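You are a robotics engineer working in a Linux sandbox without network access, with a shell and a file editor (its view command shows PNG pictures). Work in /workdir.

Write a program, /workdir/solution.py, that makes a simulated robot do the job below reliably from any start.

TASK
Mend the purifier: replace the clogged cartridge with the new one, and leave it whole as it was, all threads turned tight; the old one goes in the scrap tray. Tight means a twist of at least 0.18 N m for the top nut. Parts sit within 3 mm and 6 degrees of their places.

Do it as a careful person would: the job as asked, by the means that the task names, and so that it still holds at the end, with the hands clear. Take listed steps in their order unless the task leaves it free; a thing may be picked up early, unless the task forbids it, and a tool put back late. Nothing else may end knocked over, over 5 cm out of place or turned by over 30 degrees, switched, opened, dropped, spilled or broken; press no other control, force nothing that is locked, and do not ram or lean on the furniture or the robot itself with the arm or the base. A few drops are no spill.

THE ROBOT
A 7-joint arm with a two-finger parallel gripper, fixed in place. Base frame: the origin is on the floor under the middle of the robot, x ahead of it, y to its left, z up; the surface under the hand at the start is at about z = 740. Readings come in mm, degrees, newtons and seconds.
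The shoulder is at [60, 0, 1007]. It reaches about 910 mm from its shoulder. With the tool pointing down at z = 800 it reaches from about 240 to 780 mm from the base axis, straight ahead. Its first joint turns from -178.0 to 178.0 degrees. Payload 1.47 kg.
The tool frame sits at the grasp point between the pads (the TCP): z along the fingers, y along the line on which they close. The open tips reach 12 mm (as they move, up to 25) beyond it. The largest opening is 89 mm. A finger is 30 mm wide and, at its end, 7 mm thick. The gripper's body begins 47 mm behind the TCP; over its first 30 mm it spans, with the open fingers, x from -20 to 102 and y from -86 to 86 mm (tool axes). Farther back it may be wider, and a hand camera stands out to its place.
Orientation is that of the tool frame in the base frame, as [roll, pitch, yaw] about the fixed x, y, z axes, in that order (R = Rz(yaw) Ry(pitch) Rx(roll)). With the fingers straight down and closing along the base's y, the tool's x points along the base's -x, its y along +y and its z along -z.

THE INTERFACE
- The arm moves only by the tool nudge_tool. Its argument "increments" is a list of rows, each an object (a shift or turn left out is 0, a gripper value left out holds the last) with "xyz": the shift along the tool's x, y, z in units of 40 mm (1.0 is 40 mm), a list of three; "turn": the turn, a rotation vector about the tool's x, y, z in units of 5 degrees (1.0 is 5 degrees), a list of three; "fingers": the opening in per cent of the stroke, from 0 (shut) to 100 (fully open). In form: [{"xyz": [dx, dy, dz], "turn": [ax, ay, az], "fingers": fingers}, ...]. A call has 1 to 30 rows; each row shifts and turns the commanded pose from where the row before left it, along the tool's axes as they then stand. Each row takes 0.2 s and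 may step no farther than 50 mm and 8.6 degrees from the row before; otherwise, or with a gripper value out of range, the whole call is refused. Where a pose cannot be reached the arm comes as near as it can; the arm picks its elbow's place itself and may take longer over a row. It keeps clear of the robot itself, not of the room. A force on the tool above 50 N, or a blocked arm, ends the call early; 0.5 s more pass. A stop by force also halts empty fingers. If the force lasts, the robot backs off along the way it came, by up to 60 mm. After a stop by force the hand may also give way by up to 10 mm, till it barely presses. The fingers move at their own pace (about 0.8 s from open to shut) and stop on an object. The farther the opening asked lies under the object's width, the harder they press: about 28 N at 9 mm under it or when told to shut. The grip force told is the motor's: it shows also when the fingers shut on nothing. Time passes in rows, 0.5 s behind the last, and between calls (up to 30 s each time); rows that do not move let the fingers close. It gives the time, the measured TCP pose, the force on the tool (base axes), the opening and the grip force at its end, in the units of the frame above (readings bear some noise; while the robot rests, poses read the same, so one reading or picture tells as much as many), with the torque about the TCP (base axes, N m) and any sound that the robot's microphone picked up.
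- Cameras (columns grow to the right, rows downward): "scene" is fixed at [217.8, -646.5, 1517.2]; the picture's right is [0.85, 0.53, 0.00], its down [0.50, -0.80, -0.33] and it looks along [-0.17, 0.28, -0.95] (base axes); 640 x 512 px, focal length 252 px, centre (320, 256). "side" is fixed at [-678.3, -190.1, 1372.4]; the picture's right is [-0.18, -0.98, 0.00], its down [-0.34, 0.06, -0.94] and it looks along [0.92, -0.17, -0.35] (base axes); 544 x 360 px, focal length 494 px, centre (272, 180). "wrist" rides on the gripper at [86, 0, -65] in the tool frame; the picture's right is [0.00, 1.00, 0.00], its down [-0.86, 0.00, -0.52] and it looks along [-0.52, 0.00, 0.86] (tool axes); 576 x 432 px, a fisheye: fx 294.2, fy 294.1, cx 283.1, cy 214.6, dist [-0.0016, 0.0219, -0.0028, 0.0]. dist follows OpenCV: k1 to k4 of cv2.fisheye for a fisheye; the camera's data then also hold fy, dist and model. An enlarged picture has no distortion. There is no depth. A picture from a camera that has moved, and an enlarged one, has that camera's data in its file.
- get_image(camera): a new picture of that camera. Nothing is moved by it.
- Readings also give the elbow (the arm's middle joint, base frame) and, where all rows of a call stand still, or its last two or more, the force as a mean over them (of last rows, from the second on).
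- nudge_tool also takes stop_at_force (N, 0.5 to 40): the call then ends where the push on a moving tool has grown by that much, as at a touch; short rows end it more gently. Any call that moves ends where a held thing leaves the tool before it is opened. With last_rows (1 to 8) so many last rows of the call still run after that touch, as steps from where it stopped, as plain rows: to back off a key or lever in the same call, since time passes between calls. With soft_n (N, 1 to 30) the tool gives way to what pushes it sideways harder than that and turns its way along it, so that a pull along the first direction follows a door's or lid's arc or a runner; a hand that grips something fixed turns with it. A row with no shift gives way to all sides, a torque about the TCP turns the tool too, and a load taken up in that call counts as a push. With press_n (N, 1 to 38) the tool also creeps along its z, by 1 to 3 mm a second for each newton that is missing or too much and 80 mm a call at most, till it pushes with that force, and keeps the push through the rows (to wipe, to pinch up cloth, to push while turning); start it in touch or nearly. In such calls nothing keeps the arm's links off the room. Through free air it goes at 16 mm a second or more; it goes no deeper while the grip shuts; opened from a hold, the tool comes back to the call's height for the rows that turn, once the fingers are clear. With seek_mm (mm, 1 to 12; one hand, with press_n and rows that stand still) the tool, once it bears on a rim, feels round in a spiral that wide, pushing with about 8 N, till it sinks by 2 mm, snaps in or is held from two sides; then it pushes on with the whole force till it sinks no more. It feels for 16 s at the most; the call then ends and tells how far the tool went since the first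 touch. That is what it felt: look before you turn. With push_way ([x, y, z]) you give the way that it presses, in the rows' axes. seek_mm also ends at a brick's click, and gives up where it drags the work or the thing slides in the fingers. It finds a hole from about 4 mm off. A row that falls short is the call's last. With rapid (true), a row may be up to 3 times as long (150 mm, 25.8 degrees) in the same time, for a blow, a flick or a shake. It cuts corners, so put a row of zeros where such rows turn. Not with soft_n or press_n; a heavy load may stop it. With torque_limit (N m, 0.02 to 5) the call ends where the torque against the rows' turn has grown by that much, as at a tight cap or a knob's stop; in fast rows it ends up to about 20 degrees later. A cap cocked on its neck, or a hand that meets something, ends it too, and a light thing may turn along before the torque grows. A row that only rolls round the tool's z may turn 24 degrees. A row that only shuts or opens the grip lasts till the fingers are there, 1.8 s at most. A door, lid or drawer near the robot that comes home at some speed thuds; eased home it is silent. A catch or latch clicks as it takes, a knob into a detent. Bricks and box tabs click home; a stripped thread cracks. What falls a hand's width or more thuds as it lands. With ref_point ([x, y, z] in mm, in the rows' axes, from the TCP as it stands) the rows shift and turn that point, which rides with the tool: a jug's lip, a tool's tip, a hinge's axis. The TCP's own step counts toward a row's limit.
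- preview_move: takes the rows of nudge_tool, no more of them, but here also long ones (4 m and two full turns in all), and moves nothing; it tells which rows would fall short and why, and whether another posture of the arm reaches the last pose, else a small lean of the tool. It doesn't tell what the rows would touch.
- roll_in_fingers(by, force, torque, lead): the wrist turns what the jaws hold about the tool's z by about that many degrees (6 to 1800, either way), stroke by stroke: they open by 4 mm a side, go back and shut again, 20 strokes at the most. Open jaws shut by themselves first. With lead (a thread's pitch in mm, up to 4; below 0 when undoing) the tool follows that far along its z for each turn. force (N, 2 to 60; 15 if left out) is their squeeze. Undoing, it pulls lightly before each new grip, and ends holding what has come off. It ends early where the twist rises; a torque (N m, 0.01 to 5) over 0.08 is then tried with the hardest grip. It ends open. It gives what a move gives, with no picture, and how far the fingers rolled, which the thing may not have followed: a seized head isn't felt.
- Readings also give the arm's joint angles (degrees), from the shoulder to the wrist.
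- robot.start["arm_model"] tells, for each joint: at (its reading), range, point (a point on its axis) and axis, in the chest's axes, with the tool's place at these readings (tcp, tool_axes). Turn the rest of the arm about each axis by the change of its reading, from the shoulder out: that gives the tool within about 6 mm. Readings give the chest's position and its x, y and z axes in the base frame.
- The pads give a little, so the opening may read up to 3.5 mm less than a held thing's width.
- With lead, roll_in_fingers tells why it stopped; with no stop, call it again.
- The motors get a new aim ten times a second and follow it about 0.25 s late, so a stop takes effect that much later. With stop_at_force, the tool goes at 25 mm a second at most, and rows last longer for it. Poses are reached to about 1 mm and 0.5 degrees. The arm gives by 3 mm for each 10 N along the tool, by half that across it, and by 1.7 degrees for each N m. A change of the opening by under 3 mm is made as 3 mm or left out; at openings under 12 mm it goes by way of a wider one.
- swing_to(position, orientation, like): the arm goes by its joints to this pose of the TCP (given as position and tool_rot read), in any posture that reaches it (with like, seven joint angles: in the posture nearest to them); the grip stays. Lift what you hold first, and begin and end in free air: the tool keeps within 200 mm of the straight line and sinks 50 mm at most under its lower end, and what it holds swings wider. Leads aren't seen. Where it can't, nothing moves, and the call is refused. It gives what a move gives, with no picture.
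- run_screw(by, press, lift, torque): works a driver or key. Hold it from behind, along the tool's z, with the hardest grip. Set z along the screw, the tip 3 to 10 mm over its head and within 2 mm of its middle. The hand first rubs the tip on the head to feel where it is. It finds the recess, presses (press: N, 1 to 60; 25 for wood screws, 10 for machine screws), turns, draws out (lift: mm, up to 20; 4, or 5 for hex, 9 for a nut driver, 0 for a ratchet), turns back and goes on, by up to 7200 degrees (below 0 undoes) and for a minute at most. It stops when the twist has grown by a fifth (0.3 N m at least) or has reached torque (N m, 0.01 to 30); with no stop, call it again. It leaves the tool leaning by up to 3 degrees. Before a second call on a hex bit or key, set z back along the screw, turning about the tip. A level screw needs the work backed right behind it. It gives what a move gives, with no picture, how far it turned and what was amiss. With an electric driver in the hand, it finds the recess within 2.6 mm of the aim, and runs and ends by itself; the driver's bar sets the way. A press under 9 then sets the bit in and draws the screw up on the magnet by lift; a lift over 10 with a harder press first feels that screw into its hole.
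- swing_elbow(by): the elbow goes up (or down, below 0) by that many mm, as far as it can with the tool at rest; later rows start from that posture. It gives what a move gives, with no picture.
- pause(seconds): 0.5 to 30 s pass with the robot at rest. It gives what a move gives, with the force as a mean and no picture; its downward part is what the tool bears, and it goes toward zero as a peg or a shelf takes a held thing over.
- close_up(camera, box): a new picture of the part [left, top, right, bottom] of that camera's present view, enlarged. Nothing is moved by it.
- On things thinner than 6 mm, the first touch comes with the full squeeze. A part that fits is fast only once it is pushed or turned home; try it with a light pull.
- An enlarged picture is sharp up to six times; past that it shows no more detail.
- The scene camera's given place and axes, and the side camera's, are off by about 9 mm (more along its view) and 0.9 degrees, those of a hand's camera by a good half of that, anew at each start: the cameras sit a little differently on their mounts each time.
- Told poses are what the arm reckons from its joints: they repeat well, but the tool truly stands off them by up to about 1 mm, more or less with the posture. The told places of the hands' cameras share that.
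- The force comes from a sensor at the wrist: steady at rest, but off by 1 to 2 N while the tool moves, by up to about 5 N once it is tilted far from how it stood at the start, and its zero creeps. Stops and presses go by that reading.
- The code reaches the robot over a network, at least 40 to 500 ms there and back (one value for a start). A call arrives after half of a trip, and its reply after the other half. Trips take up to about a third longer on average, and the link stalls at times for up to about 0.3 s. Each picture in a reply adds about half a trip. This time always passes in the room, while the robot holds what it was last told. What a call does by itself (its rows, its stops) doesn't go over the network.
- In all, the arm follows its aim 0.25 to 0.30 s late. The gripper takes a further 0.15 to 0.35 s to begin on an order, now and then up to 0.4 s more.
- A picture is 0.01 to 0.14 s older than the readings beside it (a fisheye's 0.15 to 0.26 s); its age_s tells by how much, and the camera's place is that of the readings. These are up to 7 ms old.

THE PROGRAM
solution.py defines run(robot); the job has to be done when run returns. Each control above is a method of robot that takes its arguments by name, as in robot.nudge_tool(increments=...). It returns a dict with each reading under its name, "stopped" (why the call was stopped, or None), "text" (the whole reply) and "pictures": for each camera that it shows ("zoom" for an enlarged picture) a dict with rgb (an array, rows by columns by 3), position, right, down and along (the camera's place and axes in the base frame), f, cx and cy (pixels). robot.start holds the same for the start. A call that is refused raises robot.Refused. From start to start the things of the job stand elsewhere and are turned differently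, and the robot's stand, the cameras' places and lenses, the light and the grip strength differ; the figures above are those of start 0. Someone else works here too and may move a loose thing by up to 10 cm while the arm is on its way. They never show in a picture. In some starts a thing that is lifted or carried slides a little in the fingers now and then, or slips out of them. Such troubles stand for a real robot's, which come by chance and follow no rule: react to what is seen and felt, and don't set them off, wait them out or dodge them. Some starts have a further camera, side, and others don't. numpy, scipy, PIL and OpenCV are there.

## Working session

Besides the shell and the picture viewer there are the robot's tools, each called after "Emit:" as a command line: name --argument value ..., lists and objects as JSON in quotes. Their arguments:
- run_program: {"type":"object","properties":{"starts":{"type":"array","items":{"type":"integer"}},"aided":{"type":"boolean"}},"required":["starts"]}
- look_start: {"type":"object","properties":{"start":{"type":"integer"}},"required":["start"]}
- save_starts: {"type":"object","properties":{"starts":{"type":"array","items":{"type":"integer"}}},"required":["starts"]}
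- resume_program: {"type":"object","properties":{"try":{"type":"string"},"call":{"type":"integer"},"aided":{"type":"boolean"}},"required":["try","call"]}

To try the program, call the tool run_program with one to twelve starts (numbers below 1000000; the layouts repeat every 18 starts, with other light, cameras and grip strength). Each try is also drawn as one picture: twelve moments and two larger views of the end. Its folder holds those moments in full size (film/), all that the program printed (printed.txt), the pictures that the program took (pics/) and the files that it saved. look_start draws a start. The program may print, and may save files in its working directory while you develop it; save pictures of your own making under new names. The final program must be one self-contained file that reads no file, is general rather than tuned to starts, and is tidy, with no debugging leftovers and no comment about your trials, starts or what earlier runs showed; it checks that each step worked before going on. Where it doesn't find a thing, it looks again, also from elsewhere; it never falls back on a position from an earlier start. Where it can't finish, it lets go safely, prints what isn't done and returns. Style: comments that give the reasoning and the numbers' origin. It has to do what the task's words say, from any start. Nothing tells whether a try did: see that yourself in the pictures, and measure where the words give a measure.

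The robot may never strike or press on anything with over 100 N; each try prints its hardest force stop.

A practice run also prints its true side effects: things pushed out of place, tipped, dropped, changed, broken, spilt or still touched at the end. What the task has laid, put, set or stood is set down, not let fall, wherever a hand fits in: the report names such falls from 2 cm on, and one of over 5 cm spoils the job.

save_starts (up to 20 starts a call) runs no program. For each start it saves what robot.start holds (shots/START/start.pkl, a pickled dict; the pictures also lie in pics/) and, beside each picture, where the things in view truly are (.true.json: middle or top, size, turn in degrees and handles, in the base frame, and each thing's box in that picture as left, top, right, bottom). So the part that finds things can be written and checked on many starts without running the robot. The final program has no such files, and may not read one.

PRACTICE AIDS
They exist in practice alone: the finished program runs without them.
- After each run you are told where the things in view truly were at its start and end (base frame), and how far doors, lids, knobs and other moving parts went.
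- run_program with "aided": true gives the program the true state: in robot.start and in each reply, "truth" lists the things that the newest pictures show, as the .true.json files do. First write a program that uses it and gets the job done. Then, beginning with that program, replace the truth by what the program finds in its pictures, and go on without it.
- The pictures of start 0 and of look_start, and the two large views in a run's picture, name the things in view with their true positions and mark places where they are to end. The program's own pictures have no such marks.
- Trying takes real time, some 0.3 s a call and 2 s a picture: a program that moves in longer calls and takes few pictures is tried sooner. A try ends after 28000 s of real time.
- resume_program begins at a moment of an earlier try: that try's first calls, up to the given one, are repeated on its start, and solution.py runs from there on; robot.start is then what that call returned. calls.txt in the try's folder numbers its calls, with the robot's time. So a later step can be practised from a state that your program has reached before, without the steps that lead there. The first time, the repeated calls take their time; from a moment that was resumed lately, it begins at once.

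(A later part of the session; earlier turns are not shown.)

Emit:
run_program --starts '[1018,2037,3056,4075,5094,6113,7132,8151,9170,10189,11208,12227]' --aided true

```text
start 1018: the program ran to its end; ended at 770 s after 198 calls; force stops 0; side effects: none; picture: runs/024_start1018/film.png
truly, at the start (base frame, mm): new cartridge middle [470.0, -223.0, 778.0], turned -62.0 degrees; pressure plate middle [658.0, 100.0, 866.0], turned -90.0 degrees; filter housing middle [658.0, 100.0, 836.0], turned -90.0 degrees; top nut middle [658.0, 100.0, 910.0], turned -90.0 degrees; clogged cartridge middle [658.0, 100.0, 818.0], turned -90.0 degrees; scrap tray top [658.0, 390.0, 744.0], turned -90.0 degrees
truly, at the end (base frame, mm): new cartridge middle [657.0, 101.0, 818.0], turned -24.0 degrees; pressure plate middle [657.0, 101.0, 866.0], turned -91.0 degrees; filter housing middle [657.0, 101.0, 836.0], turned -91.0 degrees; top nut middle [658.0, 100.0, 910.0], turned -127.0 degrees; clogged cartridge middle [657.0, 390.0, 782.0], turned -66.0 degrees; scrap tray top [658.0, 390.0, 744.0], turned -90.0 degrees; purifier base middle [668.0, 50.0, 825.0], turned -90.0 degrees
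[198] The purifier is mended.
calls 198, real 1283 s

start 2037: the program ran to its end; ended at 866 s after 224 calls; force stops 0; side effects: none; picture: runs/024_start2037/film.png
truly, at the start (base frame, mm): new cartridge middle [506.0, -514.0, 778.0], turned -133.0 degrees; pressure plate middle [607.0, -324.0, 866.0], turned -135.0 degrees; filter housing middle [607.0, -324.0, 836.0], turned -135.0 degrees; top nut middle [607.0, -324.0, 910.0], turned -135.0 degrees; clogged cartridge middle [607.0, -324.0, 818.0], turned -135.0 degrees; scrap tray top [812.0, -119.0, 744.0], turned -135.0 degrees
truly, at the end (base frame, mm): new cartridge middle [606.0, -322.0, 818.0], turned 165.0 degrees; pressure plate middle [606.0, -322.0, 866.0], turned -134.0 degrees; filter housing middle [607.0, -324.0, 836.0], turned -132.0 degrees; top nut middle [606.0, -323.0, 910.0], turned -167.0 degrees; clogged cartridge middle [811.0, -119.0, 782.0], turned -110.0 degrees; scrap tray top [812.0, -119.0, 744.0], turned -135.0 degrees; purifier base middle [578.0, -366.0, 825.0], turned -134.0 degrees
[163] housing: the housing did not go down over the rod
[224] The purifier is mended.
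calls 224, real 1362 s

start 3056: the program ran to its end; ended at 759 s after 185 calls; force stops 0; side effects: none; picture: runs/024_start3056/film.png
truly, at the start (base frame, mm): new cartridge middle [134.0, -687.0, 778.0], turned -55.0 degrees; filter housing middle [394.0, -536.0, 836.0], turned -135.0 degrees; top nut middle [394.0, -536.0, 910.0], turned -135.0 degrees; clogged cartridge middle [394.0, -536.0, 818.0], turned -135.0 degrees; scrap tray top [600.0, -331.0, 744.0], turned -135.0 degrees
truly, at the end (base frame, mm): new cartridge middle [394.0, -535.0, 818.0], turned -29.0 degrees; filter housing middle [394.0, -535.0, 836.0], turned -136.0 degrees; top nut middle [394.0, -536.0, 910.0], turned -166.0 degrees; clogged cartridge middle [599.0, -331.0, 782.0], turned -109.0 degrees; scrap tray top [600.0, -331.0, 744.0], turned -135.0 degrees; purifier base middle [366.0, -579.0, 825.0], turned -135.0 degrees
[185] The purifier is mended.
calls 185, real 1210 s

start 4075: the program ran to its end; ended at 740 s after 224 calls; force stops 0; side effects: none; picture: runs/024_start4075/film.png
truly, at the start (base frame, mm): new cartridge middle [718.0, -246.0, 778.0], turned 154.0 degrees; pressure plate middle [708.0, 50.0, 866.0], turned -90.0 degrees; filter housing middle [708.0, 50.0, 836.0], turned -90.0 degrees; top nut middle [708.0, 50.0, 910.0], turned -90.0 degrees; clogged cartridge middle [708.0, 50.0, 818.0], turned -90.0 degrees; scrap tray top [708.0, 340.0, 744.0], turned -90.0 degrees
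truly, at the end (base frame, mm): new cartridge middle [590.0, -62.0, 765.0], turned -64.0 degrees; pressure plate middle [487.0, -201.0, 750.0], turned -154.0 degrees; filter housing middle [572.0, 1.0, 804.0], turned -81.0 degrees; top nut middle [586.0, 130.0, 750.0], turned -84.0 degrees; clogged cartridge middle [707.0, 338.0, 782.0], turned -78.0 degrees; scrap tray top [708.0, 340.0, 744.0], turned -90.0 degrees; purifier base middle [718.0, 0.0, 825.0], turned -90.0 degrees
[75] clogged cartridge: it slipped out of the fingers
[112] new cartridge: it slipped out of the fingers
[125] new cartridge: something is in the hand's way
[136] new cartridge: something is in the hand's way
[151] new cartridge: something is in the hand's way
[162] new cartridge: something is in the hand's way
[176] new cartridge: something is in the hand's way
[186] new cartridge: something is in the hand's way
[197] new cartridge: something is in the hand's way
[212] new cartridge: something is in the hand's way
[222] new cartridge: something is in the hand's way
[224] Stopped: the new cartridge could not be moved. Not done: fit the new cartridge, fit the pressure plate, fit the housing, fit the top nut, check the result.
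calls 224, real 1005 s

start 5094: the program ran to its end; ended at 770 s after 188 calls; force stops 0; side effects: none; picture: runs/024_start5094/film.png
truly, at the start (base frame, mm): new cartridge middle [208.0, -639.0, 778.0], turned 14.0 degrees; pressure plate middle [465.0, -465.0, 866.0], turned -135.0 degrees; filter housing middle [465.0, -465.0, 836.0], turned -135.0 degrees; top nut middle [465.0, -465.0, 910.0], turned -135.0 degrees; clogged cartridge middle [465.0, -465.0, 818.0], turned -135.0 degrees; scrap tray top [670.0, -260.0, 744.0], turned -135.0 degrees; purifier base middle [437.0, -508.0, 825.0], turned -135.0 degrees
truly, at the end (base frame, mm): new cartridge middle [465.0, -465.0, 818.0], turned 42.0 degrees; pressure plate middle [464.0, -466.0, 866.0], turned -134.0 degrees; filter housing middle [465.0, -466.0, 836.0], turned -135.0 degrees; top nut middle [465.0, -465.0, 910.0], turned -164.0 degrees; clogged cartridge middle [670.0, -260.0, 782.0], turned -109.0 degrees; scrap tray top [670.0, -260.0, 744.0], turned -135.0 degrees; purifier base middle [437.0, -508.0, 825.0], turned -135.0 degrees
[188] The purifier is mended.
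calls 188, real 1161 s

start 6113: the program ran to its end; ended at 709 s after 180 calls; force stops 0; side effects: none; picture: runs/024_start6113/film.png
truly, at the start (base frame, mm): new cartridge middle [239.0, -592.0, 778.0], turned -168.0 degrees; pressure plate middle [430.0, -571.0, 866.0], turned -135.0 degrees; filter housing middle [430.0, -571.0, 836.0], turned -135.0 degrees; top nut middle [430.0, -571.0, 910.0], turned -135.0 degrees; clogged cartridge middle [430.0, -571.0, 818.0], turned -135.0 degrees; scrap tray top [635.0, -366.0, 744.0], turned -135.0 degrees
truly, at the end (base frame, mm): new cartridge middle [430.0, -572.0, 818.0], turned -132.0 degrees; pressure plate middle [431.0, -571.0, 866.0], turned -134.0 degrees; filter housing middle [430.0, -571.0, 836.0], turned -134.0 degrees; top nut middle [430.0, -571.0, 910.0], turned -163.0 degrees; clogged cartridge middle [635.0, -366.0, 782.0], turned -110.0 degrees; scrap tray top [635.0, -366.0, 744.0], turned -135.0 degrees
[180] The purifier is mended.
calls 180, real 1133 s

start 7132: the program ran to its end; ended at 771 s after 187 calls; force stops 0; side effects: none; picture: runs/024_start7132/film.png
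truly, at the start (base frame, mm): new cartridge middle [661.0, -229.0, 778.0], turned -34.0 degrees; pressure plate middle [658.0, 100.0, 866.0], turned -90.0 degrees; filter housing middle [658.0, 100.0, 836.0], turned -90.0 degrees; top nut middle [658.0, 100.0, 910.0], turned -90.0 degrees; clogged cartridge middle [658.0, 100.0, 818.0], turned -90.0 degrees; scrap tray top [658.0, 390.0, 744.0], turned -90.0 degrees
truly, at the end (base frame, mm): new cartridge middle [659.0, 100.0, 818.0], turned -3.0 degrees; pressure plate middle [658.0, 100.0, 866.0], turned -90.0 degrees; filter housing middle [657.0, 99.0, 836.0], turned -90.0 degrees; top nut middle [658.0, 100.0, 910.0], turned -123.0 degrees; clogged cartridge middle [655.0, 390.0, 782.0], turned -66.0 degrees; scrap tray top [658.0, 390.0, 744.0], turned -90.0 degrees; purifier base middle [668.0, 50.0, 825.0], turned -90.0 degrees
[151] top nut: the top nut is not where it was
[187] The purifier is mended.
calls 187, real 1278 s

start 8151: the program ran to its end; ended at 1255 s after 385 calls; force stops 0; side effects: none; picture: runs/024_start8151/film.png
truly, at the start (base frame, mm): new cartridge middle [773.0, 265.0, 778.0], turned 136.0 degrees; pressure plate middle [607.0, 395.0, 866.0], turned -45.0 degrees; filter housing middle [607.0, 395.0, 836.0], turned -45.0 degrees; top nut middle [607.0, 395.0, 910.0], turned -45.0 degrees; clogged cartridge middle [607.0, 395.0, 818.0], turned -45.0 degrees; scrap tray top [402.0, 600.0, 744.0], turned -45.0 degrees
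truly, at the end (base frame, mm): new cartridge middle [606.0, 394.0, 818.0], turned 16.0 degrees; pressure plate middle [608.0, 395.0, 866.0], turned 166.0 degrees; filter housing middle [606.0, 395.0, 836.0], turned -44.0 degrees; top nut middle [607.0, 395.0, 910.0], turned -73.0 degrees; clogged cartridge middle [402.0, 598.0, 782.0], turned -19.0 degrees; scrap tray top [402.0, 600.0, 744.0], turned -45.0 degrees
[61] pressure plate: it slipped out of the fingers
[92] pressure plate: it slipped out of the fingers
[213] new cartridge: the new cartridge did not go down over the rod
[248] new cartridge: the new cartridge did not go down over the rod
[263] new cartridge: it slipped out of the fingers
[385] The purifier is mended.
calls 385, real 1690 s

start 9170: the program ran to its end; ended at 802 s after 221 calls; force stops 0; side effects: none; picture: runs/024_start9170/film.png
truly, at the start (base frame, mm): new cartridge middle [503.0, -534.0, 778.0], turned 144.0 degrees; pressure plate middle [608.0, -250.0, 866.0], turned -90.0 degrees; filter housing middle [608.0, -250.0, 836.0], turned -90.0 degrees; top nut middle [608.0, -250.0, 910.0], turned -90.0 degrees; clogged cartridge middle [608.0, -250.0, 818.0], turned -90.0 degrees; scrap tray top [608.0, 40.0, 744.0], turned -90.0 degrees
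truly, at the end (base frame, mm): new cartridge middle [609.0, -249.0, 818.0], turned 171.0 degrees; pressure plate middle [609.0, -250.0, 866.0], turned -101.0 degrees; filter housing middle [609.0, -249.0, 836.0], turned -89.0 degrees; top nut middle [608.0, -250.0, 910.0], turned -127.0 degrees; clogged cartridge middle [606.0, 41.0, 782.0], turned -61.0 degrees; scrap tray top [608.0, 40.0, 744.0], turned -90.0 degrees; purifier base middle [618.0, -300.0, 825.0], turned -90.0 degrees
[64] pressure plate: it slipped out of the fingers
[132] pressure plate: the pressure plate is not where it was
[221] The purifier is mended.
calls 221, real 1263 s

start 10189: the program ran to its end; ended at 933 s after 249 calls; force stops 0; side effects: none; picture: runs/024_start10189/film.png
truly, at the start (base frame, mm): new cartridge middle [231.0, -473.0, 778.0], turned 99.0 degrees; pressure plate middle [394.0, -607.0, 866.0], turned -135.0 degrees; filter housing middle [394.0, -607.0, 836.0], turned -135.0 degrees; top nut middle [394.0, -607.0, 910.0], turned -135.0 degrees; clogged cartridge middle [394.0, -607.0, 818.0], turned -135.0 degrees; scrap tray top [600.0, -402.0, 744.0], turned -135.0 degrees
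truly, at the end (base frame, mm): new cartridge middle [394.0, -607.0, 818.0], turned -5.0 degrees; pressure plate middle [394.0, -607.0, 866.0], turned -111.0 degrees; filter housing middle [395.0, -608.0, 836.0], turned -136.0 degrees; top nut middle [394.0, -607.0, 910.0], turned -168.0 degrees; clogged cartridge middle [599.0, -401.0, 782.0], turned -111.0 degrees; scrap tray top [600.0, -402.0, 744.0], turned -135.0 degrees
[113] new cartridge: it slipped out of the fingers
[167] pressure plate: the pressure plate is not where it was
[249] The purifier is mended.
calls 249, real 1427 s

start 11208: the program ran to its end; ended at 794 s after 202 calls; force stops 0; side effects: none; picture: runs/024_start11208/film.png
truly, at the start (base frame, mm): new cartridge middle [245.0, -629.0, 778.0], turned 10.0 degrees; pressure plate middle [430.0, -501.0, 866.0], turned -135.0 degrees; filter housing middle [430.0, -501.0, 836.0], turned -135.0 degrees; top nut middle [430.0, -501.0, 910.0], turned -135.0 degrees; clogged cartridge middle [430.0, -501.0, 818.0], turned -135.0 degrees; scrap tray top [635.0, -296.0, 744.0], turned -135.0 degrees
truly, at the end (base frame, mm): new cartridge middle [431.0, -501.0, 818.0], turned 30.0 degrees; pressure plate middle [431.0, -500.0, 866.0], turned -133.0 degrees; filter housing middle [430.0, -500.0, 836.0], turned -140.0 degrees; top nut middle [430.0, -501.0, 910.0], turned -162.0 degrees; clogged cartridge middle [635.0, -294.0, 782.0], turned -108.0 degrees; scrap tray top [635.0, -296.0, 744.0], turned -135.0 degrees; purifier base middle [401.0, -543.0, 825.0], turned -135.0 degrees
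[142] housing: the housing is not where it was
[202] The purifier is mended.
calls 202, real 1219 s

start 12227: the program ran to its end; ended at 727 s after 182 calls; force stops 0; side effects: none; picture: runs/024_start12227/film.png
truly, at the start (base frame, mm): new cartridge middle [713.0, -331.0, 778.0], turned -122.0 degrees; pressure plate middle [658.0, 0.0, 866.0], turned -90.0 degrees; filter housing middle [658.0, 0.0, 836.0], turned -90.0 degrees; top nut middle [658.0, 0.0, 910.0], turned -90.0 degrees; clogged cartridge middle [658.0, 0.0, 818.0], turned -90.0 degrees; scrap tray top [658.0, 290.0, 744.0], turned -90.0 degrees
truly, at the end (base frame, mm): new cartridge middle [658.0, -1.0, 818.0], turned -95.0 degrees; pressure plate middle [658.0, 0.0, 866.0], turned -89.0 degrees; filter housing middle [657.0, -1.0, 836.0], turned -91.0 degrees; top nut middle [658.0, 0.0, 910.0], turned 57.0 degrees; clogged cartridge middle [659.0, 288.0, 782.0], turned -64.0 degrees; scrap tray top [658.0, 290.0, 744.0], turned -90.0 degrees; purifier base middle [668.0, -50.0, 825.0], turned -90.0 degrees
[182] The purifier is mended.
calls 182, real 1162 s
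```

```bash
cd /workdir && wc -l src/*.py && cat src/a_base.py
```

```text
  249 src/a_base.py
  349 src/b_vision.py
  179 src/c_arm.py
  627 src/d_job.py
   63 src/z_dev.py
 1467 total
"""Mend the purifier: swap its clogged cartridge for the new one.

The purifier is a stack on an upright rod: cartridge, pressure plate, housing and a top nut,
which is the only threaded part. The program takes the stack apart, stands the old cartridge in
the scrap tray, builds the stack up again with the new one and tightens the nut.

Things are found with the hand camera, by their colours and outlines, anew before each grip and
each release. Lengths are in mm, angles in degrees and forces in newtons. A part's place is that
of its foot, the middle of its underside.
"""
import math
from collections import namedtuple
from contextlib import suppress
from functools import partial
from itertools import product

import cv2
import numpy as np
from scipy import ndimage
from scipy.spatial.transform import Rotation

UP = np.array([0.0, 0.0, 1.0])
UPRIGHT = np.eye(3)
SHOULDER = np.array([60.0, 0.0, 0.0])   # the first joint's axis, from the robot's data
CAMERA = np.array([86.0, 0.0, -65.0])   # in tool axes, as given
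FULLY_OPEN = 88.7                       # as the open gripper reads
TABLE_Z = 740.0                         # as given; the pictures refine it


class Mishap(Exception):
    """A step did not work, but may at another attempt."""


class Stuck(Exception):
    """The job cannot go on."""


# ------------------------------------------------------------------------------------ geometry

def unit(vector):
    return vector / np.linalg.norm(vector, axis=-1, keepdims=True)


def turned(vector):
    """The rotation matrix of a rotation vector in degrees."""
    return cv2.Rodrigues(np.radians(np.asarray(vector, float)))[0]


def turn_of(matrix):
    return Rotation.from_matrix(matrix).as_rotvec(degrees=True)


def heading(azimuth):
    return np.array([math.cos(math.radians(azimuth)), math.sin(math.radians(azimuth)), 0.0])


def azimuth_of(point):
    """The direction in which the arm reaches out to a point."""
    return math.degrees(math.atan2(point[1] - SHOULDER[1], point[0] - SHOULDER[0]))


def at_height(point, z):
    return np.array([point[0], point[1], z], float)


def short_of(point, distance):
    """The point moved toward the robot."""
    return point - distance * heading(azimuth_of(point))


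def apart(a, b):
    """The distance as seen from above."""
    return np.linalg.norm(a[..., :2] - b[..., :2], axis=-1)


def ring(radius, z, count):
    angle = (np.arange(count) + 0.5) * 2 * np.pi / count
    return np.c_[radius * np.cos(angle), radius * np.sin(angle), np.full(count, float(z))]


def lattice(step, *spans):
    """Points at most a step apart that fill the box with these (low, high) spans."""
    ticks = [np.linspace(low, high, math.ceil((high - low) / step) + 1) for low, high in spans]
    return np.stack(np.meshgrid(*ticks, indexing="ij"), -1).reshape(-1, len(spans))


def square(reach, step=4):
    return lattice(step, (-reach, reach), (-reach, reach), (0, 0))


def hand_axes(azimuth, lean=0.0, roll=0.0):
    """Tool axes with the fingers down, their tips leaning ahead and the camera on the far side.

    With the camera there, the last joint is in the middle of its range.
    """
    return Rotation.from_euler("ZYZ", [azimuth, 180 - lean, 180 + roll], degrees=True).as_matrix()


def tip_reach(opening):
    """How far the tips pass the TCP. Links of 55 mm give the stated 12 when open, 25 at most."""
    return math.sqrt(55 ** 2 - (opening / 2 - 9) ** 2) - 30


def hand_points(opening):
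    """Points that fill the hand, in tool axes, after the given measures of fingers and body."""
    half = opening / 2
    boxes = (((-15, 15), (half, half + 10), (-10, 25)),     # finger ends
             ((-15, 15), (half, half + 25), (-47, -10)),    # fingers
             ((-20, 20), (0, half + 42), (-77, -47)),       # their links
             ((40, 102), (0, 25), (-90, -47)),              # camera
             ((-40, 40), (0, 65), (-170, -77)))             # body
    wrist = lattice(30, (-125, 45), (0, 60), (-300, -200))  # round the arm's sixth joint
    side = np.vstack([lattice(12, *box) for box in boxes] + [wrist])
    return np.vstack([side, side * [1, -1, 1]])


# -------------------------------------------------------------------------------------- things

# A colour is told by log(red / green) and log(blue / green), less the same of the table top.
# That cancels the light's and the camera's cast. The values are measured on the things.
GREEN, RED, BLUE, BROWN, PALE, DARK = 1, 2, 4, 8, 16, 32
GREY = PALE | DARK
HUES = {GREEN: (0, 0), RED: (1.09, 0.05), BLUE: (-0.15, 0.44), BROWN: (0.40, -0.24),
        GREY: (0.23, 0.12)}

# Every part is round. Its shape holds, with heights above its foot and as measured in pictures:
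#   solids:  the opaque cylinders (radius, bottom, top)
#   rims:    the circles that show as edges (radius, height)
#   faces:   circles just under its surface, on which its colour shows (radius, height, colour)
#   slack:   how far its true outline strays from the round one
Shape = namedtuple("Shape", "solids rims faces slack", defaults=[0.12])


def cartridge_shape(colour):
    rims = [(24.9, 0), (11.3, 2), (11.3, 74), (24.9, 76)]
    return Shape([(24.9, 0, 76)], rims, [(16, 73, colour), (22, 73, colour), (22, 4, colour)])


PLATE = Shape([(24, 0, 4), (13, 4, 20)],
              [(4.65, 1.8), (24, 0), (24, 4), (13, 4), (13, 20), (4.65, 20)],
              [(9, 18, BLUE), (20, 2, BLUE)])
HOUSING = Shape([(36, 105, 110), (20, 110, 128)],       # the tube under this cap is clear
                [(4.65, 107), (36, 105), (36, 110), (20, 110), (20, 128)],
                [(13, 122, PALE), (30, 107, PALE)])
NUT = Shape([(12.5, 0, 4), (17.4, 4, 19.6)], [(4.65, 0), (12.5, 0), (17.4, 4), (17.4, 19.6)],
            [(7, 16, DARK), (13, 16, DARK)], slack=0.6)     # it is fluted
ROD_TOP = 171
ROD = Shape([(31.4, 32, 36), (4, 36, ROD_TOP - 1)], [(31.4, 36), (2.95, ROD_TOP)],
            [(24, 40, DARK)])                           # with its black seat; foot on the table
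BASE_SPANS, BASE_TOP = ((-55, 125), (-55, 55)), 32      # from the rod: toward the tap, and across
TAP_SPANS = ((95, 150), (22, 22))                       # its arch is as high as the rod
TRAY_SIZE, TRAY_FLOOR, TRAY_RIM = (112, 132), 4, 24     # outside measures


class Part:
    """A loose part, and what is known of its whereabouts."""

    def __init__(self, name, shape, seat, grip, width, lean, belt, tilts):
        self.name, self.shape = name, shape
        self.seat = seat        # the foot's height over the table in the whole purifier
        self.grip = grip        # the TCP's height over the foot
        self.width = width      # the width that the fingers close on
        self.lean = lean        # the hand's, in that grip
        self.belt = belt        # the heights between which it is that wide
        self.tilts = tilts      # those at which it can come to rest after a fall
        self.radius = max(radius for radius, _ in shape.rims)
        self.height = max(z for _, z in shape.rims)
        self.foot, self.axes = None, UPRIGHT
        self.fallen = False     # whether it may have fallen, and is not yet upright again
        self.balked = []        # the hand's axes in the grips that failed since it was last held

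    def middle(self):
        return self.foot + self.axes[:, 2] * self.height / 2

    def head(self):
        return self.foot + self.axes[:, 2] * self.height

    def summit(self):
        """The height of its highest point, whichever way up it is."""
        return self.foot[2] + self.overhang(-self.axes)

    def overhang(self, axes):
        """How far the part reaches below its foot when it is turned this way."""
        cosine = axes[2, 2]
        sine = math.sqrt(max(0.0, 1 - cosine ** 2))
        corners = (*self.shape.rims, (self.radius, self.belt[0]))
        return max(radius * sine - z * cosine for radius, z in corners)

    def foot_on(self, place, axes):
        """Where its foot is when it rests this way with its middle over a place."""
        return place + at_height(-axes[:, 2] * self.height / 2, self.overhang(axes))

    def rests(self):
        """Its axes in all the ways that it can come to rest, in steps of 10 degrees."""
        return [UPRIGHT] + [turned(tilt * heading(azimuth)) for tilt in self.tilts
                            for azimuth in range(0, 360 if tilt < 180 else 1, 10)]


Grip = namedtuple("Grip", "tcp axes width proper cost")


def grips(part):
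    """The ways to grip a part as it stands or lies. A cost counts like as many mm less of room.

    A part that has fallen over is gripped with the hand leaning back, and the camera toward the
    part's top: leaning ahead then turns it toward upright. The other leans reach farther.
    """
    axis, outward = part.axes[:, 2], azimuth_of(part.foot)
    upright, lying = axis[2] > 0.9, abs(axis[2]) < 0.9
    leans = {part.lean: 0, 45: 6} if upright else {-30: 0, -15: 3, 0: 6, 25: 9, 45: 12}
    turns = {turn: abs(turn) / 20 for turn in range(-80, 81, 20)}
    if lying:
        # The last joint lacks a few degrees of a half turn; the fingers then line the part up.
        turn = (math.degrees(math.atan2(axis[1], axis[0])) - outward + 180) % 360 - 180
        turns = {np.clip(turn, -168, 168): 0}
    floor, (low, high) = part.foot[2] - part.overhang(part.axes), part.belt
    for lean, turn in product(leans, turns):
        along, width = part.grip, part.width
        if not upright:
            # It is taken by its widest belt, 12 mm from the end that the hand's body must pass.
            inset = min(12, (high - low) / 2)
            along, width = high - inset if lying and lean <= 0 else low + inset, 2 * part.radius
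        point, axes = part.foot + along * axis, hand_axes(outward + turn, lean)
        # The hand stays back as far as keeps the corners of the tips 2 mm off the floor.
        corner = point[2] + tip_reach(width) * axes[2, 2] - 15 * abs(axes[2, 0])
        back = max(0, (floor + 2 - corner) / -axes[2, 2])
        proper = upright and (lean == 0 or part.lean > 0)
        yield Grip(point - back * axes[:, 2], axes, width, proper, leans[lean] + turns[turn])


def stacked(parts):
    """The shape of the rod with these parts on it."""
    def raised(part):
        return Shape([(r, low + part.seat, top + part.seat) for r, low, top in part.shape.solids],
                     [(r, z + part.seat) for r, z in part.shape.rims],
                     [(r, z + part.seat, colour) for r, z, colour in part.shape.faces])

    shapes = [ROD] + [raised(part) for part in parts]
    if any(part.shape is HOUSING for part in parts):
        # What lies in the housing shows only dimly, and the nut hides the rod's tip.
        tip = [] if parts[-1].shape is NUT else [Shape(ROD.solids[1:], ROD.rims[1:], ())]
        shapes = tip + shapes[3:]
    faces = list(shapes[-1].faces)
    if parts and parts[-1].shape is NUT:
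        faces += shapes[-2].faces[1:]
    return Shape(sum((list(shape.solids) for shape in shapes), []),
                 sum((list(shape.rims) for shape in shapes), []), faces)
```

```bash
cd /workdir && sed -n 1,420p src/d_job.py
```

```text
# ----------------------------------------------------------------------------------------- job

HOVER = 45          # with the TCP so high over a thing, the finger tips clear it by 20 mm
SPARE = 16          # the fingers open by so much more than a part's width
STAND_OFF = 75      # from so far short of a place, the camera sees it past the held part
STEEPEST = 60       # the lean at which the wrist still clears the table, with the tips on it
NEAR = 500          # at this reach the hand turns any way without passing beyond the purifier
LOW, HIGH = 260, 430    # the TCP's heights for a look at one part, and at all that is in reach
PITCH = 1.25        # the rod is 8 mm thick, with a metric thread
THREAD_TOP = 167    # the nut's boss takes 4 mm of the rod before its thread begins
TIGHT = 0.4         # N m: twice what is asked for, since the wrist's reading is noisy
LEAN = 30           # the camera is tilted by as much, so at this lean it looks straight down
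ATTEMPTS = 10       # for each part: enough for several slips and moves in a row


class Job:
    def __init__(self, robot):
        self.robot, self.arm = robot, Arm(robot)
        # A leaning hand keeps its body clear of the rod. The nut is held upright, to be turned by
        # the last joint. Each grip is as deep as the rod, or what lies under the part, allows.
        # A cartridge is the same either way up. On its side, the plate rests on both its rims.
        self.old, self.new = (
            Part(name, cartridge_shape(colour), seat=40, grip=82, width=49.6, lean=LEAN,
                 belt=(0, 76), tilts=(90,))
            for name, colour in (("clogged cartridge", BROWN), ("new cartridge", PALE)))
        self.plate = Part("pressure plate", PLATE, seat=116, grip=35, width=26, lean=LEAN,
                          belt=(0, 4), tilts=(124.5, 180))
        self.housing = Part("housing", HOUSING, seat=32, grip=100, width=72, lean=LEAN,
                            belt=(0, 110), tilts=(90, 180))
        self.nut = Part("top nut", NUT, seat=160, grip=26.5, width=35.4, lean=0,
                        belt=(4, 19), tilts=(90, 180))
        self.parts = [self.old, self.new, self.plate, self.housing, self.nut]
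        self.stack = [self.old, self.plate, self.housing, self.nut]
        self.table = TABLE_Z
        self.rod = self.base_axes = self.tray = self.floor_plan = None
        self.held = self.grip = self.hold = None    # the part, its grip, and its pose in tool axes
        self.mount = np.zeros(6)
        self.tone = table_tone(robot.start["pictures"]["wrist"])
        self.lens = View(robot.start["pictures"]["wrist"], None)
        self.lens_pose = self.arm.tcp, self.arm.axes

    def loose(self, without=None):
        """The parts that are known to stand or lie about."""
        return [part for part in self.parts
                if part not in (*self.stack, self.held, without) and part.foot is not None]

    def on_rod(self, part):
        # The housing can hang 10 mm to a side; a part beside the seat is over 40 mm away.
        return apart(part.foot, self.rod) < 15

    def in_tray(self, part):
        # In a corner of the tray a cartridge is 42 mm from the middle; outside, 80 at least.
        return self.tray is not None and apart(part.middle(), self.tray) < 45

    # ---- looking

    def view(self, picture):
        if self.tone is None:
            self.tone = table_tone(picture)
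        hand = self.arm.tcp, self.arm.axes, self.arm.opening
        return View(picture, np.zeros(3) if self.tone is None else self.tone, self.mount, hand)

    def wide(self):
        return self.view(self.robot.get_image(camera="wrist")["pictures"]["wrist"])

    def zoom(self, point, radius):
        """An enlarged picture of the ball round a point."""
        tcp, axes = self.lens_pose
        same = tcp + axes @ ((point - self.arm.tcp) @ self.arm.axes)
        half = min(radius * self.lens.scale(same), 200)
        middle = np.clip(self.lens.project(same), half, self.lens.size - half)
        box = [int(value) for value in (*(middle - half), *(middle + half))]
        return self.view(self.robot.close_up(camera="wrist", box=box)["pictures"]["zoom"])

    def look_down(self, point, height):
        """A picture from straight over a point, or from as near to that as the arm gets."""
        axes = hand_axes(azimuth_of(point), LEAN)
        self.travel(at_height(point - axes @ CAMERA, self.table + height), axes,
                    None if self.held else FULLY_OPEN)
        return self.wide()

    def lookout(self, azimuth):
        """The pose from which the camera takes in all that the arm reaches in a direction."""
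        tcp = at_height(SHOULDER + 480 * heading(azimuth), self.table + HIGH)
        return tcp, hand_axes(azimuth, LEAN)

    def bearings(self):
        """Directions to look in: beside the tray, if a picture shows it, and then all round."""
        first = azimuth_of(self.arm.tcp)
        for name, picture in self.robot.start["pictures"].items():
            tone = table_tone(picture)
            if name != "side" and tone is not None:
                reds = patches(View(picture, tone), RED, at_height(SHOULDER, self.table), 900, 10)
                if reds and len(reds[0]) > 50:      # a third of the tray's area
                    first = azimuth_of(reds[0].mean(0)) - 25
                    break
        return [first + turn for turn in (0, 45, -45, 90, -90) if abs(first + turn) < 130]

    def survey(self):
        """Find the purifier, and from over it the tray, the new cartridge and the free table."""
        for azimuth in self.bearings():
            self.arm.swing(*self.lookout(azimuth))
            view = self.wide()
            places = at_height(view.eye, self.table) + square(420)
            seen = find(view, stacked(self.stack), places, 0.4)
            if seen and self.confirm(seen.foot, view):
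                return
        raise Stuck("the purifier was not found")

    def confirm(self, foot, overview):
        """Look closely at the purifier's top, and learn from it how the camera truly sits."""
        whole, azimuth = stacked(self.stack), azimuth_of(foot)
        top = self.nut.seat + self.nut.height
        self.arm.move((short_of(foot, 30) + (top + 56) * UP, hand_axes(azimuth, LEAN)))
        views = [self.zoom(foot + top * UP, 70)]
        seen = best_of(find(views[0], whole, foot + rise * UP + square(25), 0.4)
                       for rise in (-8, -4, 0, 4, 8))
        if not seen:
            return False
        # The camera's error turns with the hand, while the purifier stays: that tells them apart.
        foot = at_height(seen.foot, self.table)
        self.arm.move((short_of(foot, 20) + (top + 36) * UP, hand_axes(azimuth)))
        for roll in (0, -120, 240):
            if roll:
                self.arm.roll(roll)
            views.append(self.zoom(foot + self.nut.seat * UP, 62))
        self.arm.roll(-120)
        seen, mount = calibrate([overview] + views, whole, foot)
        if seen.merit < 0.4:
            return False
        self.mount, self.rod, self.table = mount, seen.foot, seen.foot[2]
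        self.base_axes = base_axes(overview, self.rod)
        self.floor_plan = overview
        self.tray = find_tray(overview, self.rod, 600)
        seen = find(overview, self.new.shape, self.rod + square(500))
        self.new.foot = seen and seen.foot
        return True

    def search(self, near):
        """Pictures from ever farther up and round a point, each with the square that it covers."""
        places = [(near, LOW), (near, HIGH)]
        for turn, reach in ((0, 600), (-30, 520), (-60, 520), (0, 430), (30, 520), (60, 520)):
            places.append((SHOULDER + reach * heading(azimuth_of(self.rod) + turn), HIGH))
        for point, height in places:
            reach = 160 if height == LOW else 420
            yield self.look_down(point, height), at_height(point, self.table), reach

    def check_rod(self, view):
        """See in a close view that the purifier stands where it did; follow it if not."""
        shape = stacked(self.stack)
        seen = find(view, shape, self.rod + square(12), 0.35)
        if seen:
            # The parts have up to 2 mm of play on the rod, and one view errs by 1 mm.
            if apart(seen.foot, self.rod) > 3:
                self.rod = seen.foot
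            return
        for view, around, reach in self.search(self.rod):
            seen = find(view, shape, around + square(reach))
            if seen:
                self.rod = seen.foot
                raise Mishap("the purifier was not seen in its place")
        raise Stuck("the purifier does not look as it should")

    def locate_tray(self, near):
        for view, around, reach in self.search(near):
            self.tray = find_tray(view, around, reach + 100)
            if self.tray is not None:
                return
        raise Stuck("the scrap tray was not found")

    def spot(self, part, view, places):
        """A sighting of a part that may have fallen: on the rod, or any way up on these places."""
        if not find(view, stacked(self.stack), self.rod + square(4)):
            # It has slid down to its seat, or its lowest solid rests on the rod's tip.
            levels = part.seat, ROD_TOP - part.shape.solids[0][1]
            seen = best_of(find(view, part.shape, self.rod + level * UP + square(8), 0.6)
                           for level in levels)
            if seen and apart(seen.foot, self.rod) < 15:
                return seen
        local = ((places - self.rod) @ self.base_axes)[:, :2, None]
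        on_base = (np.diff(np.sign(local - BASE_SPANS)) != 0).all((1, 2))
        # Anywhere else, table or tray must show round it: that rules out the floor and the leaflet.
        shown = view.colour_at(places[:, None] + ring(part.height / 2 + 30, 0, 12))
        on_table = (shown & (GREEN | RED) > 0).sum(1) > 0.4 * np.maximum((shown > 0).sum(1), 6)
        # The seat and the foot of the tap are round and dark, like the nut.
        tap = self.rod + self.base_axes @ [TAP_SPANS[0][0], TAP_SPANS[1][0], 0]
        free = (on_base | on_table) & (apart(places, self.rod) > 40) & (apart(places, tap) > 30)
        return find_any_way_up(view, part, (places + np.outer(on_base, BASE_TOP * UP))[free])

    def locate(self, part):
        """Find a part that is not known to be on the rod, and which way up it is."""
        sightings, examined = [], [self.rod]
        for view, around, reach in self.search(self.rod if part.foot is None else part.middle()):
            places = around + square(reach)
            seen = None if part.fallen else find(view, part.shape, places, 0.7)
            if not seen:
                part.fallen = True
                fresh = apart(places[:, None], np.array(examined)).min(1) > 30
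                seen = self.spot(part, view, places[fresh])
            # Which way up a thing is shows only from close over it.
            if seen and part.fallen and (reach > 160 or apart(seen.foot, around) > 100):
                examined.append(seen.foot + seen.axes[:, 2] * part.height / 2)
                view = self.look_down(examined[-1], LOW)
                seen = self.spot(part, view, at_height(examined[-1], self.table) + square(100))
            sightings.append(seen)
            if seen and seen.merit > 0.7:
                break
        seen = best_of(sightings, 0.6)      # other things look like it by up to that much
        log("located", part.name, seen and (seen.foot, seen.axes[:, 2], round(float(seen.merit), 2)))
        if not seen:
            raise Stuck(f"the {part.name} was not found")
        part.foot, part.axes = seen.foot, seen.axes
        if part.fallen:
            # What has moved this part may have moved its neighbours too.
            for other in self.loose(without=part):
                seen = find(view, other.shape, other.foot + square(100), 0.75)
                if seen:
                    other.foot = seen.foot

    def sight(self, part):
        """Look closely at a part from just over it. Tell whether it is where it was thought."""
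        view = self.zoom(part.head(), part.radius + 35)
        seen = find(view, part.shape, part.foot + square(12), 0.4)
        # The nut's flutes blur its outline by 2 mm in so close a view.
        if seen and (part is not self.nut or apart(seen.foot, part.foot) > 3):
            part.foot = seen.foot
        if not seen and part in self.stack:
            self.check_rod(view)
        return seen is not None

    # ---- keeping clear

    def posts(self, without=None):
        """What stands on the table, as upright cylinders: rows of x, y, radius and top."""
        def of_purifier(spans, radius, height):
            places = self.rod[:2] + lattice(2 * radius / 1.5, *spans) @ self.base_axes[:2, :2].T
            return [(*place, radius, self.table + height) for place in places]

        inner = [(low + 12, high - 12) for low, high in BASE_SPANS]
        posts = of_purifier(inner, 17, BASE_TOP) + of_purifier(TAP_SPANS, 9, ROD_TOP)
        posts.append((*self.rod[:2], self.housing.radius, self.table + ROD_TOP))
        if self.tray is not None:
            posts.append((*self.tray[:2], math.hypot(*TRAY_SIZE) / 2, self.table + TRAY_RIM))
        posts += [(*part.middle()[:2], part.radius, part.summit()) for part in self.loose(without)]
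        return np.array(posts)

    def room(self, tcp, axes, opening, posts):
        """The least distance between the hand in this pose and the posts."""
        points = (tcp + hand_points(opening) @ axes.T)[:, None]
        return np.maximum(apart(points, posts) - posts[:, 2], points[..., 2] - posts[:, 3]).min()

    def clear_height(self, axes):
        """The TCP's height at which the hand and what it holds pass over the purifier."""
        top = self.nut.seat + self.nut.height if self.nut in self.stack else ROD_TOP
        below = 29 if self.held is None else max(29, self.hang(axes))    # 29: a leaning finger tip
        return self.table + top + 10 + below

    def rise(self, level):
        arm = self.arm
        if arm.tcp[2] < level - 2:
            arm.move((arm.model.nearest(at_height(arm.tcp, level), arm.axes), arm.axes))

    def travel(self, tcp, axes, opening=None):
        """Go up, across and down to a pose; down by feel, in case something has come in the way.

        A part that has fallen may have rolled to a wall. The hand then turns only near the robot,
        and also goes out from there by feel.
        """
        def drawn_in(point, turn):
            return arm.model.nearest(short_of(point, max(0, apart(point, SHOULDER) - NEAR)), turn)

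        arm = self.arm
        level = max(self.clear_height(arm.axes), self.clear_height(axes))
        marks = [arm.model.nearest(at_height(tcp, z), axes) for z in (max(level, tcp[2]), tcp[2])]
        self.rise(level)
        if any(part.fallen for part in self.parts):
            arm.move((drawn_in(arm.tcp, arm.axes), arm.axes))
            marks.insert(0, drawn_in(marks[0], axes))
        # The shortest turn might lead the last joint against its stop.
        unwind = arm.model.posture(marks[0], axes)[6] - arm.joints[6]
        if abs(unwind) > 90:
            arm.roll(unwind)
        arm.move((marks[0], axes), opening=opening)
        for last, mark in zip(marks, marks[1:]):
            if np.linalg.norm(mark - last) > 3 and not arm.feel(mark, 8, gentle=2):
                raise Mishap("something is in the hand's way")

    def straighten(self):
        """Long turning lets the elbow drift sideways: bring it up again, high over the table."""
        if abs(self.arm.joints[2]) > 20:
            pose = self.lookout(azimuth_of(self.rod))
            self.travel(*pose)
            self.arm.swing(*pose)

    def way_in(self, part):
        """The best grip on a part that the arm reaches and that leaves room for the hand."""
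        posts, on_rod = self.posts(without=part), self.on_rod(part)

        def worth(grip):
            # Room beyond 15 mm is no gain, and a grip that has failed counts as half as roomy.
            room = 15 if on_rod else self.room(grip.tcp, grip.axes, grip.width + SPARE, posts)
            repeats = sum(np.linalg.norm(turn_of(grip.axes.T @ axes)) < 25 for axes in part.balked)
            return min(room, 15) - grip.cost - 8 * repeats

        for grip in sorted(grips(part), key=worth, reverse=True):
            if (grip.proper or not on_rod) and self.arm.model.reaches(grip.tcp, grip.axes):
                return grip
        raise Stuck(f"the {part.name} is out of reach")

    def free_sites(self):
        """Places for the held part on the bare table, the nearest to the purifier first."""
        part, posts = self.held, self.posts()
        sites = self.rod + square(400, 20)
        # The arm reaches this belt at every lean; a steep lean needs room for the wrist before
        # it, and a part on its side needs room beyond it for the hand that leans back.
        nearest, farthest = (470, 600) if self.grip.proper else (490, 570)
        margin = 40 if (self.pose_for(self.rod)[1] @ self.hold.axes)[2, 2] > 0.6 else 110
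        reach = apart(sites, SHOULDER)
        sites = sites[(reach > nearest) & (reach < farthest)]
        for other in self.loose():
            # Fingers and links span up to 86 mm to a side; 140 also leaves room for the neighbour.
            sites = sites[apart(sites, other.middle()) > 140]
        sites = sites[(apart(sites[:, None], posts) - posts[:, 2]).min(1) > part.radius + margin]
        around = np.vstack([ring(radius, 0, 16) for radius in (20, 45, 70)])
        shown = self.floor_plan.colour_at(sites[:, None] + around)
        sites = sites[((shown == GREEN) | (shown == 0)).mean(1) > 0.97]
        tried = []
        for site in sorted(sites, key=lambda site: apart(site, self.rod)):
            pose = self.pose_for(site)
            if all(apart(site, other) > 60 for other in tried) and self.arm.model.reaches(*pose) \
                    and self.room(*pose, self.arm.opening + SPARE, posts) > 25:
                tried.append(site)
                yield site

    # ---- holding

    def take(self, part):
        """Get a part into the hand, upright and in its proper grip, and lift it."""
        # An upturned part takes two quarter turns, and one that lies awkwardly one move more.
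        for _ in range(6):
            if self.held:
                if self.grip.proper:
                    return
                self.put_aside(part)
            self.straighten()
            if part in self.stack:
                part.foot, part.axes = self.rod + part.seat * UP, UPRIGHT
            else:
                self.locate(part)
            if part is self.old and self.in_tray(part):
                part.fallen = False
                return
            self.pick(part, self.way_in(part))
        raise Stuck(f"the {part.name} does not stay upright")

    def pick(self, part, grip):
        arm, thought = self.arm, part.foot
        top = max(part.summit(), self.table + ROD_TOP) if self.on_rod(part) else part.summit()
        log("grip", part.name, grip.tcp, grip.axes[:, 2], grip.proper, grip.cost)
        part.balked.append(grip.axes)
        self.travel(at_height(grip.tcp, top + HOVER), grip.axes, grip.width + SPARE)
        # A hand that leans back to a fallen part sees only its shaded side; the grip will tell.
        tcp = grip.tcp
        if part.axes[2, 2] > 0.9:
            if not self.sight(part):
                part.balked.pop()
                raise Mishap(f"the {part.name} is not where it was")
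            tcp = tcp + part.foot - thought
            arm.settle(at_height(tcp, top + HOVER - 12), grip.axes)
        # The tips may meet a floor that is a little higher than the table, such as the tray's.
        if not arm.feel(tcp, 5, gentle=4) and arm.tcp[2] > tcp[2] + 4:
            raise Mishap(f"the fingers met something on their way to the {part.name}")
        if part is self.nut and self.on_rod(part):
            self.unscrew()
        if not arm.close(grip.width):
            raise Mishap(f"the fingers did not close on the {part.name}")
        self.held, self.grip = part, grip
        part.fallen, part.balked = not grip.proper, []
        self.hold = Sighting(*self.centred(part))
        if part in self.stack:
            self.stack.remove(part)
        if not arm.feel(arm.tcp + 6 * UP, 6):
            self.release()
            raise Mishap(f"the {part.name} is stuck")
        if self.on_rod(part):
            self.draw_off()

    def centred(self, part):
        """A part's pose in tool axes once the fingers have lined it up between them."""
        head = (part.head() - self.arm.tcp) @ self.arm.axes * [1, 0, 1]
        axis = unit(part.axes[:, 2] @ self.arm.axes * [1, 0, 1])
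        return head - part.height * axis, np.c_[np.cross([0, 1, 0], axis), [0, 1, 0], axis]

    def draw_off(self):
        """Lift the held part straight off the rod. It may slide down in the fingers meanwhile."""
        arm = self.arm
        for _ in range(3):
            missing = self.table + ROD_TOP + 8 - self.underside()
            if missing < 3:
                return
            arm.move((arm.tcp + missing * UP, arm.axes))
            self.check_hold()

    def hang(self, axes):
        """How far the held part reaches below the TCP with the hand turned this way."""
        return self.held.overhang(axes @ self.hold.axes) - (axes @ self.hold.foot)[2]

    def underside(self):
        return self.arm.tcp[2] - self.hang(self.arm.axes)

    def check_hold(self):
        """See how the part lies in the fingers. Between the pads it can shift and tip."""
        arm, part = self.arm, self.held
        foot, axes = arm.tcp + arm.axes @ self.hold.foot, arm.axes @ self.hold.axes
        view = self.zoom(foot + axes @ (part.height * UP), part.radius + 25)
        tries = []
        for tip in range(-30, 31, 6):
            tipped = turned(tip * arm.axes[:, 1]) @ axes
            start = foot + (axes - tipped) @ (part.height * UP)
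            shifts = lattice(1.5, (-21, 21), (0, 0), (-9, 24)) @ arm.axes.T
```

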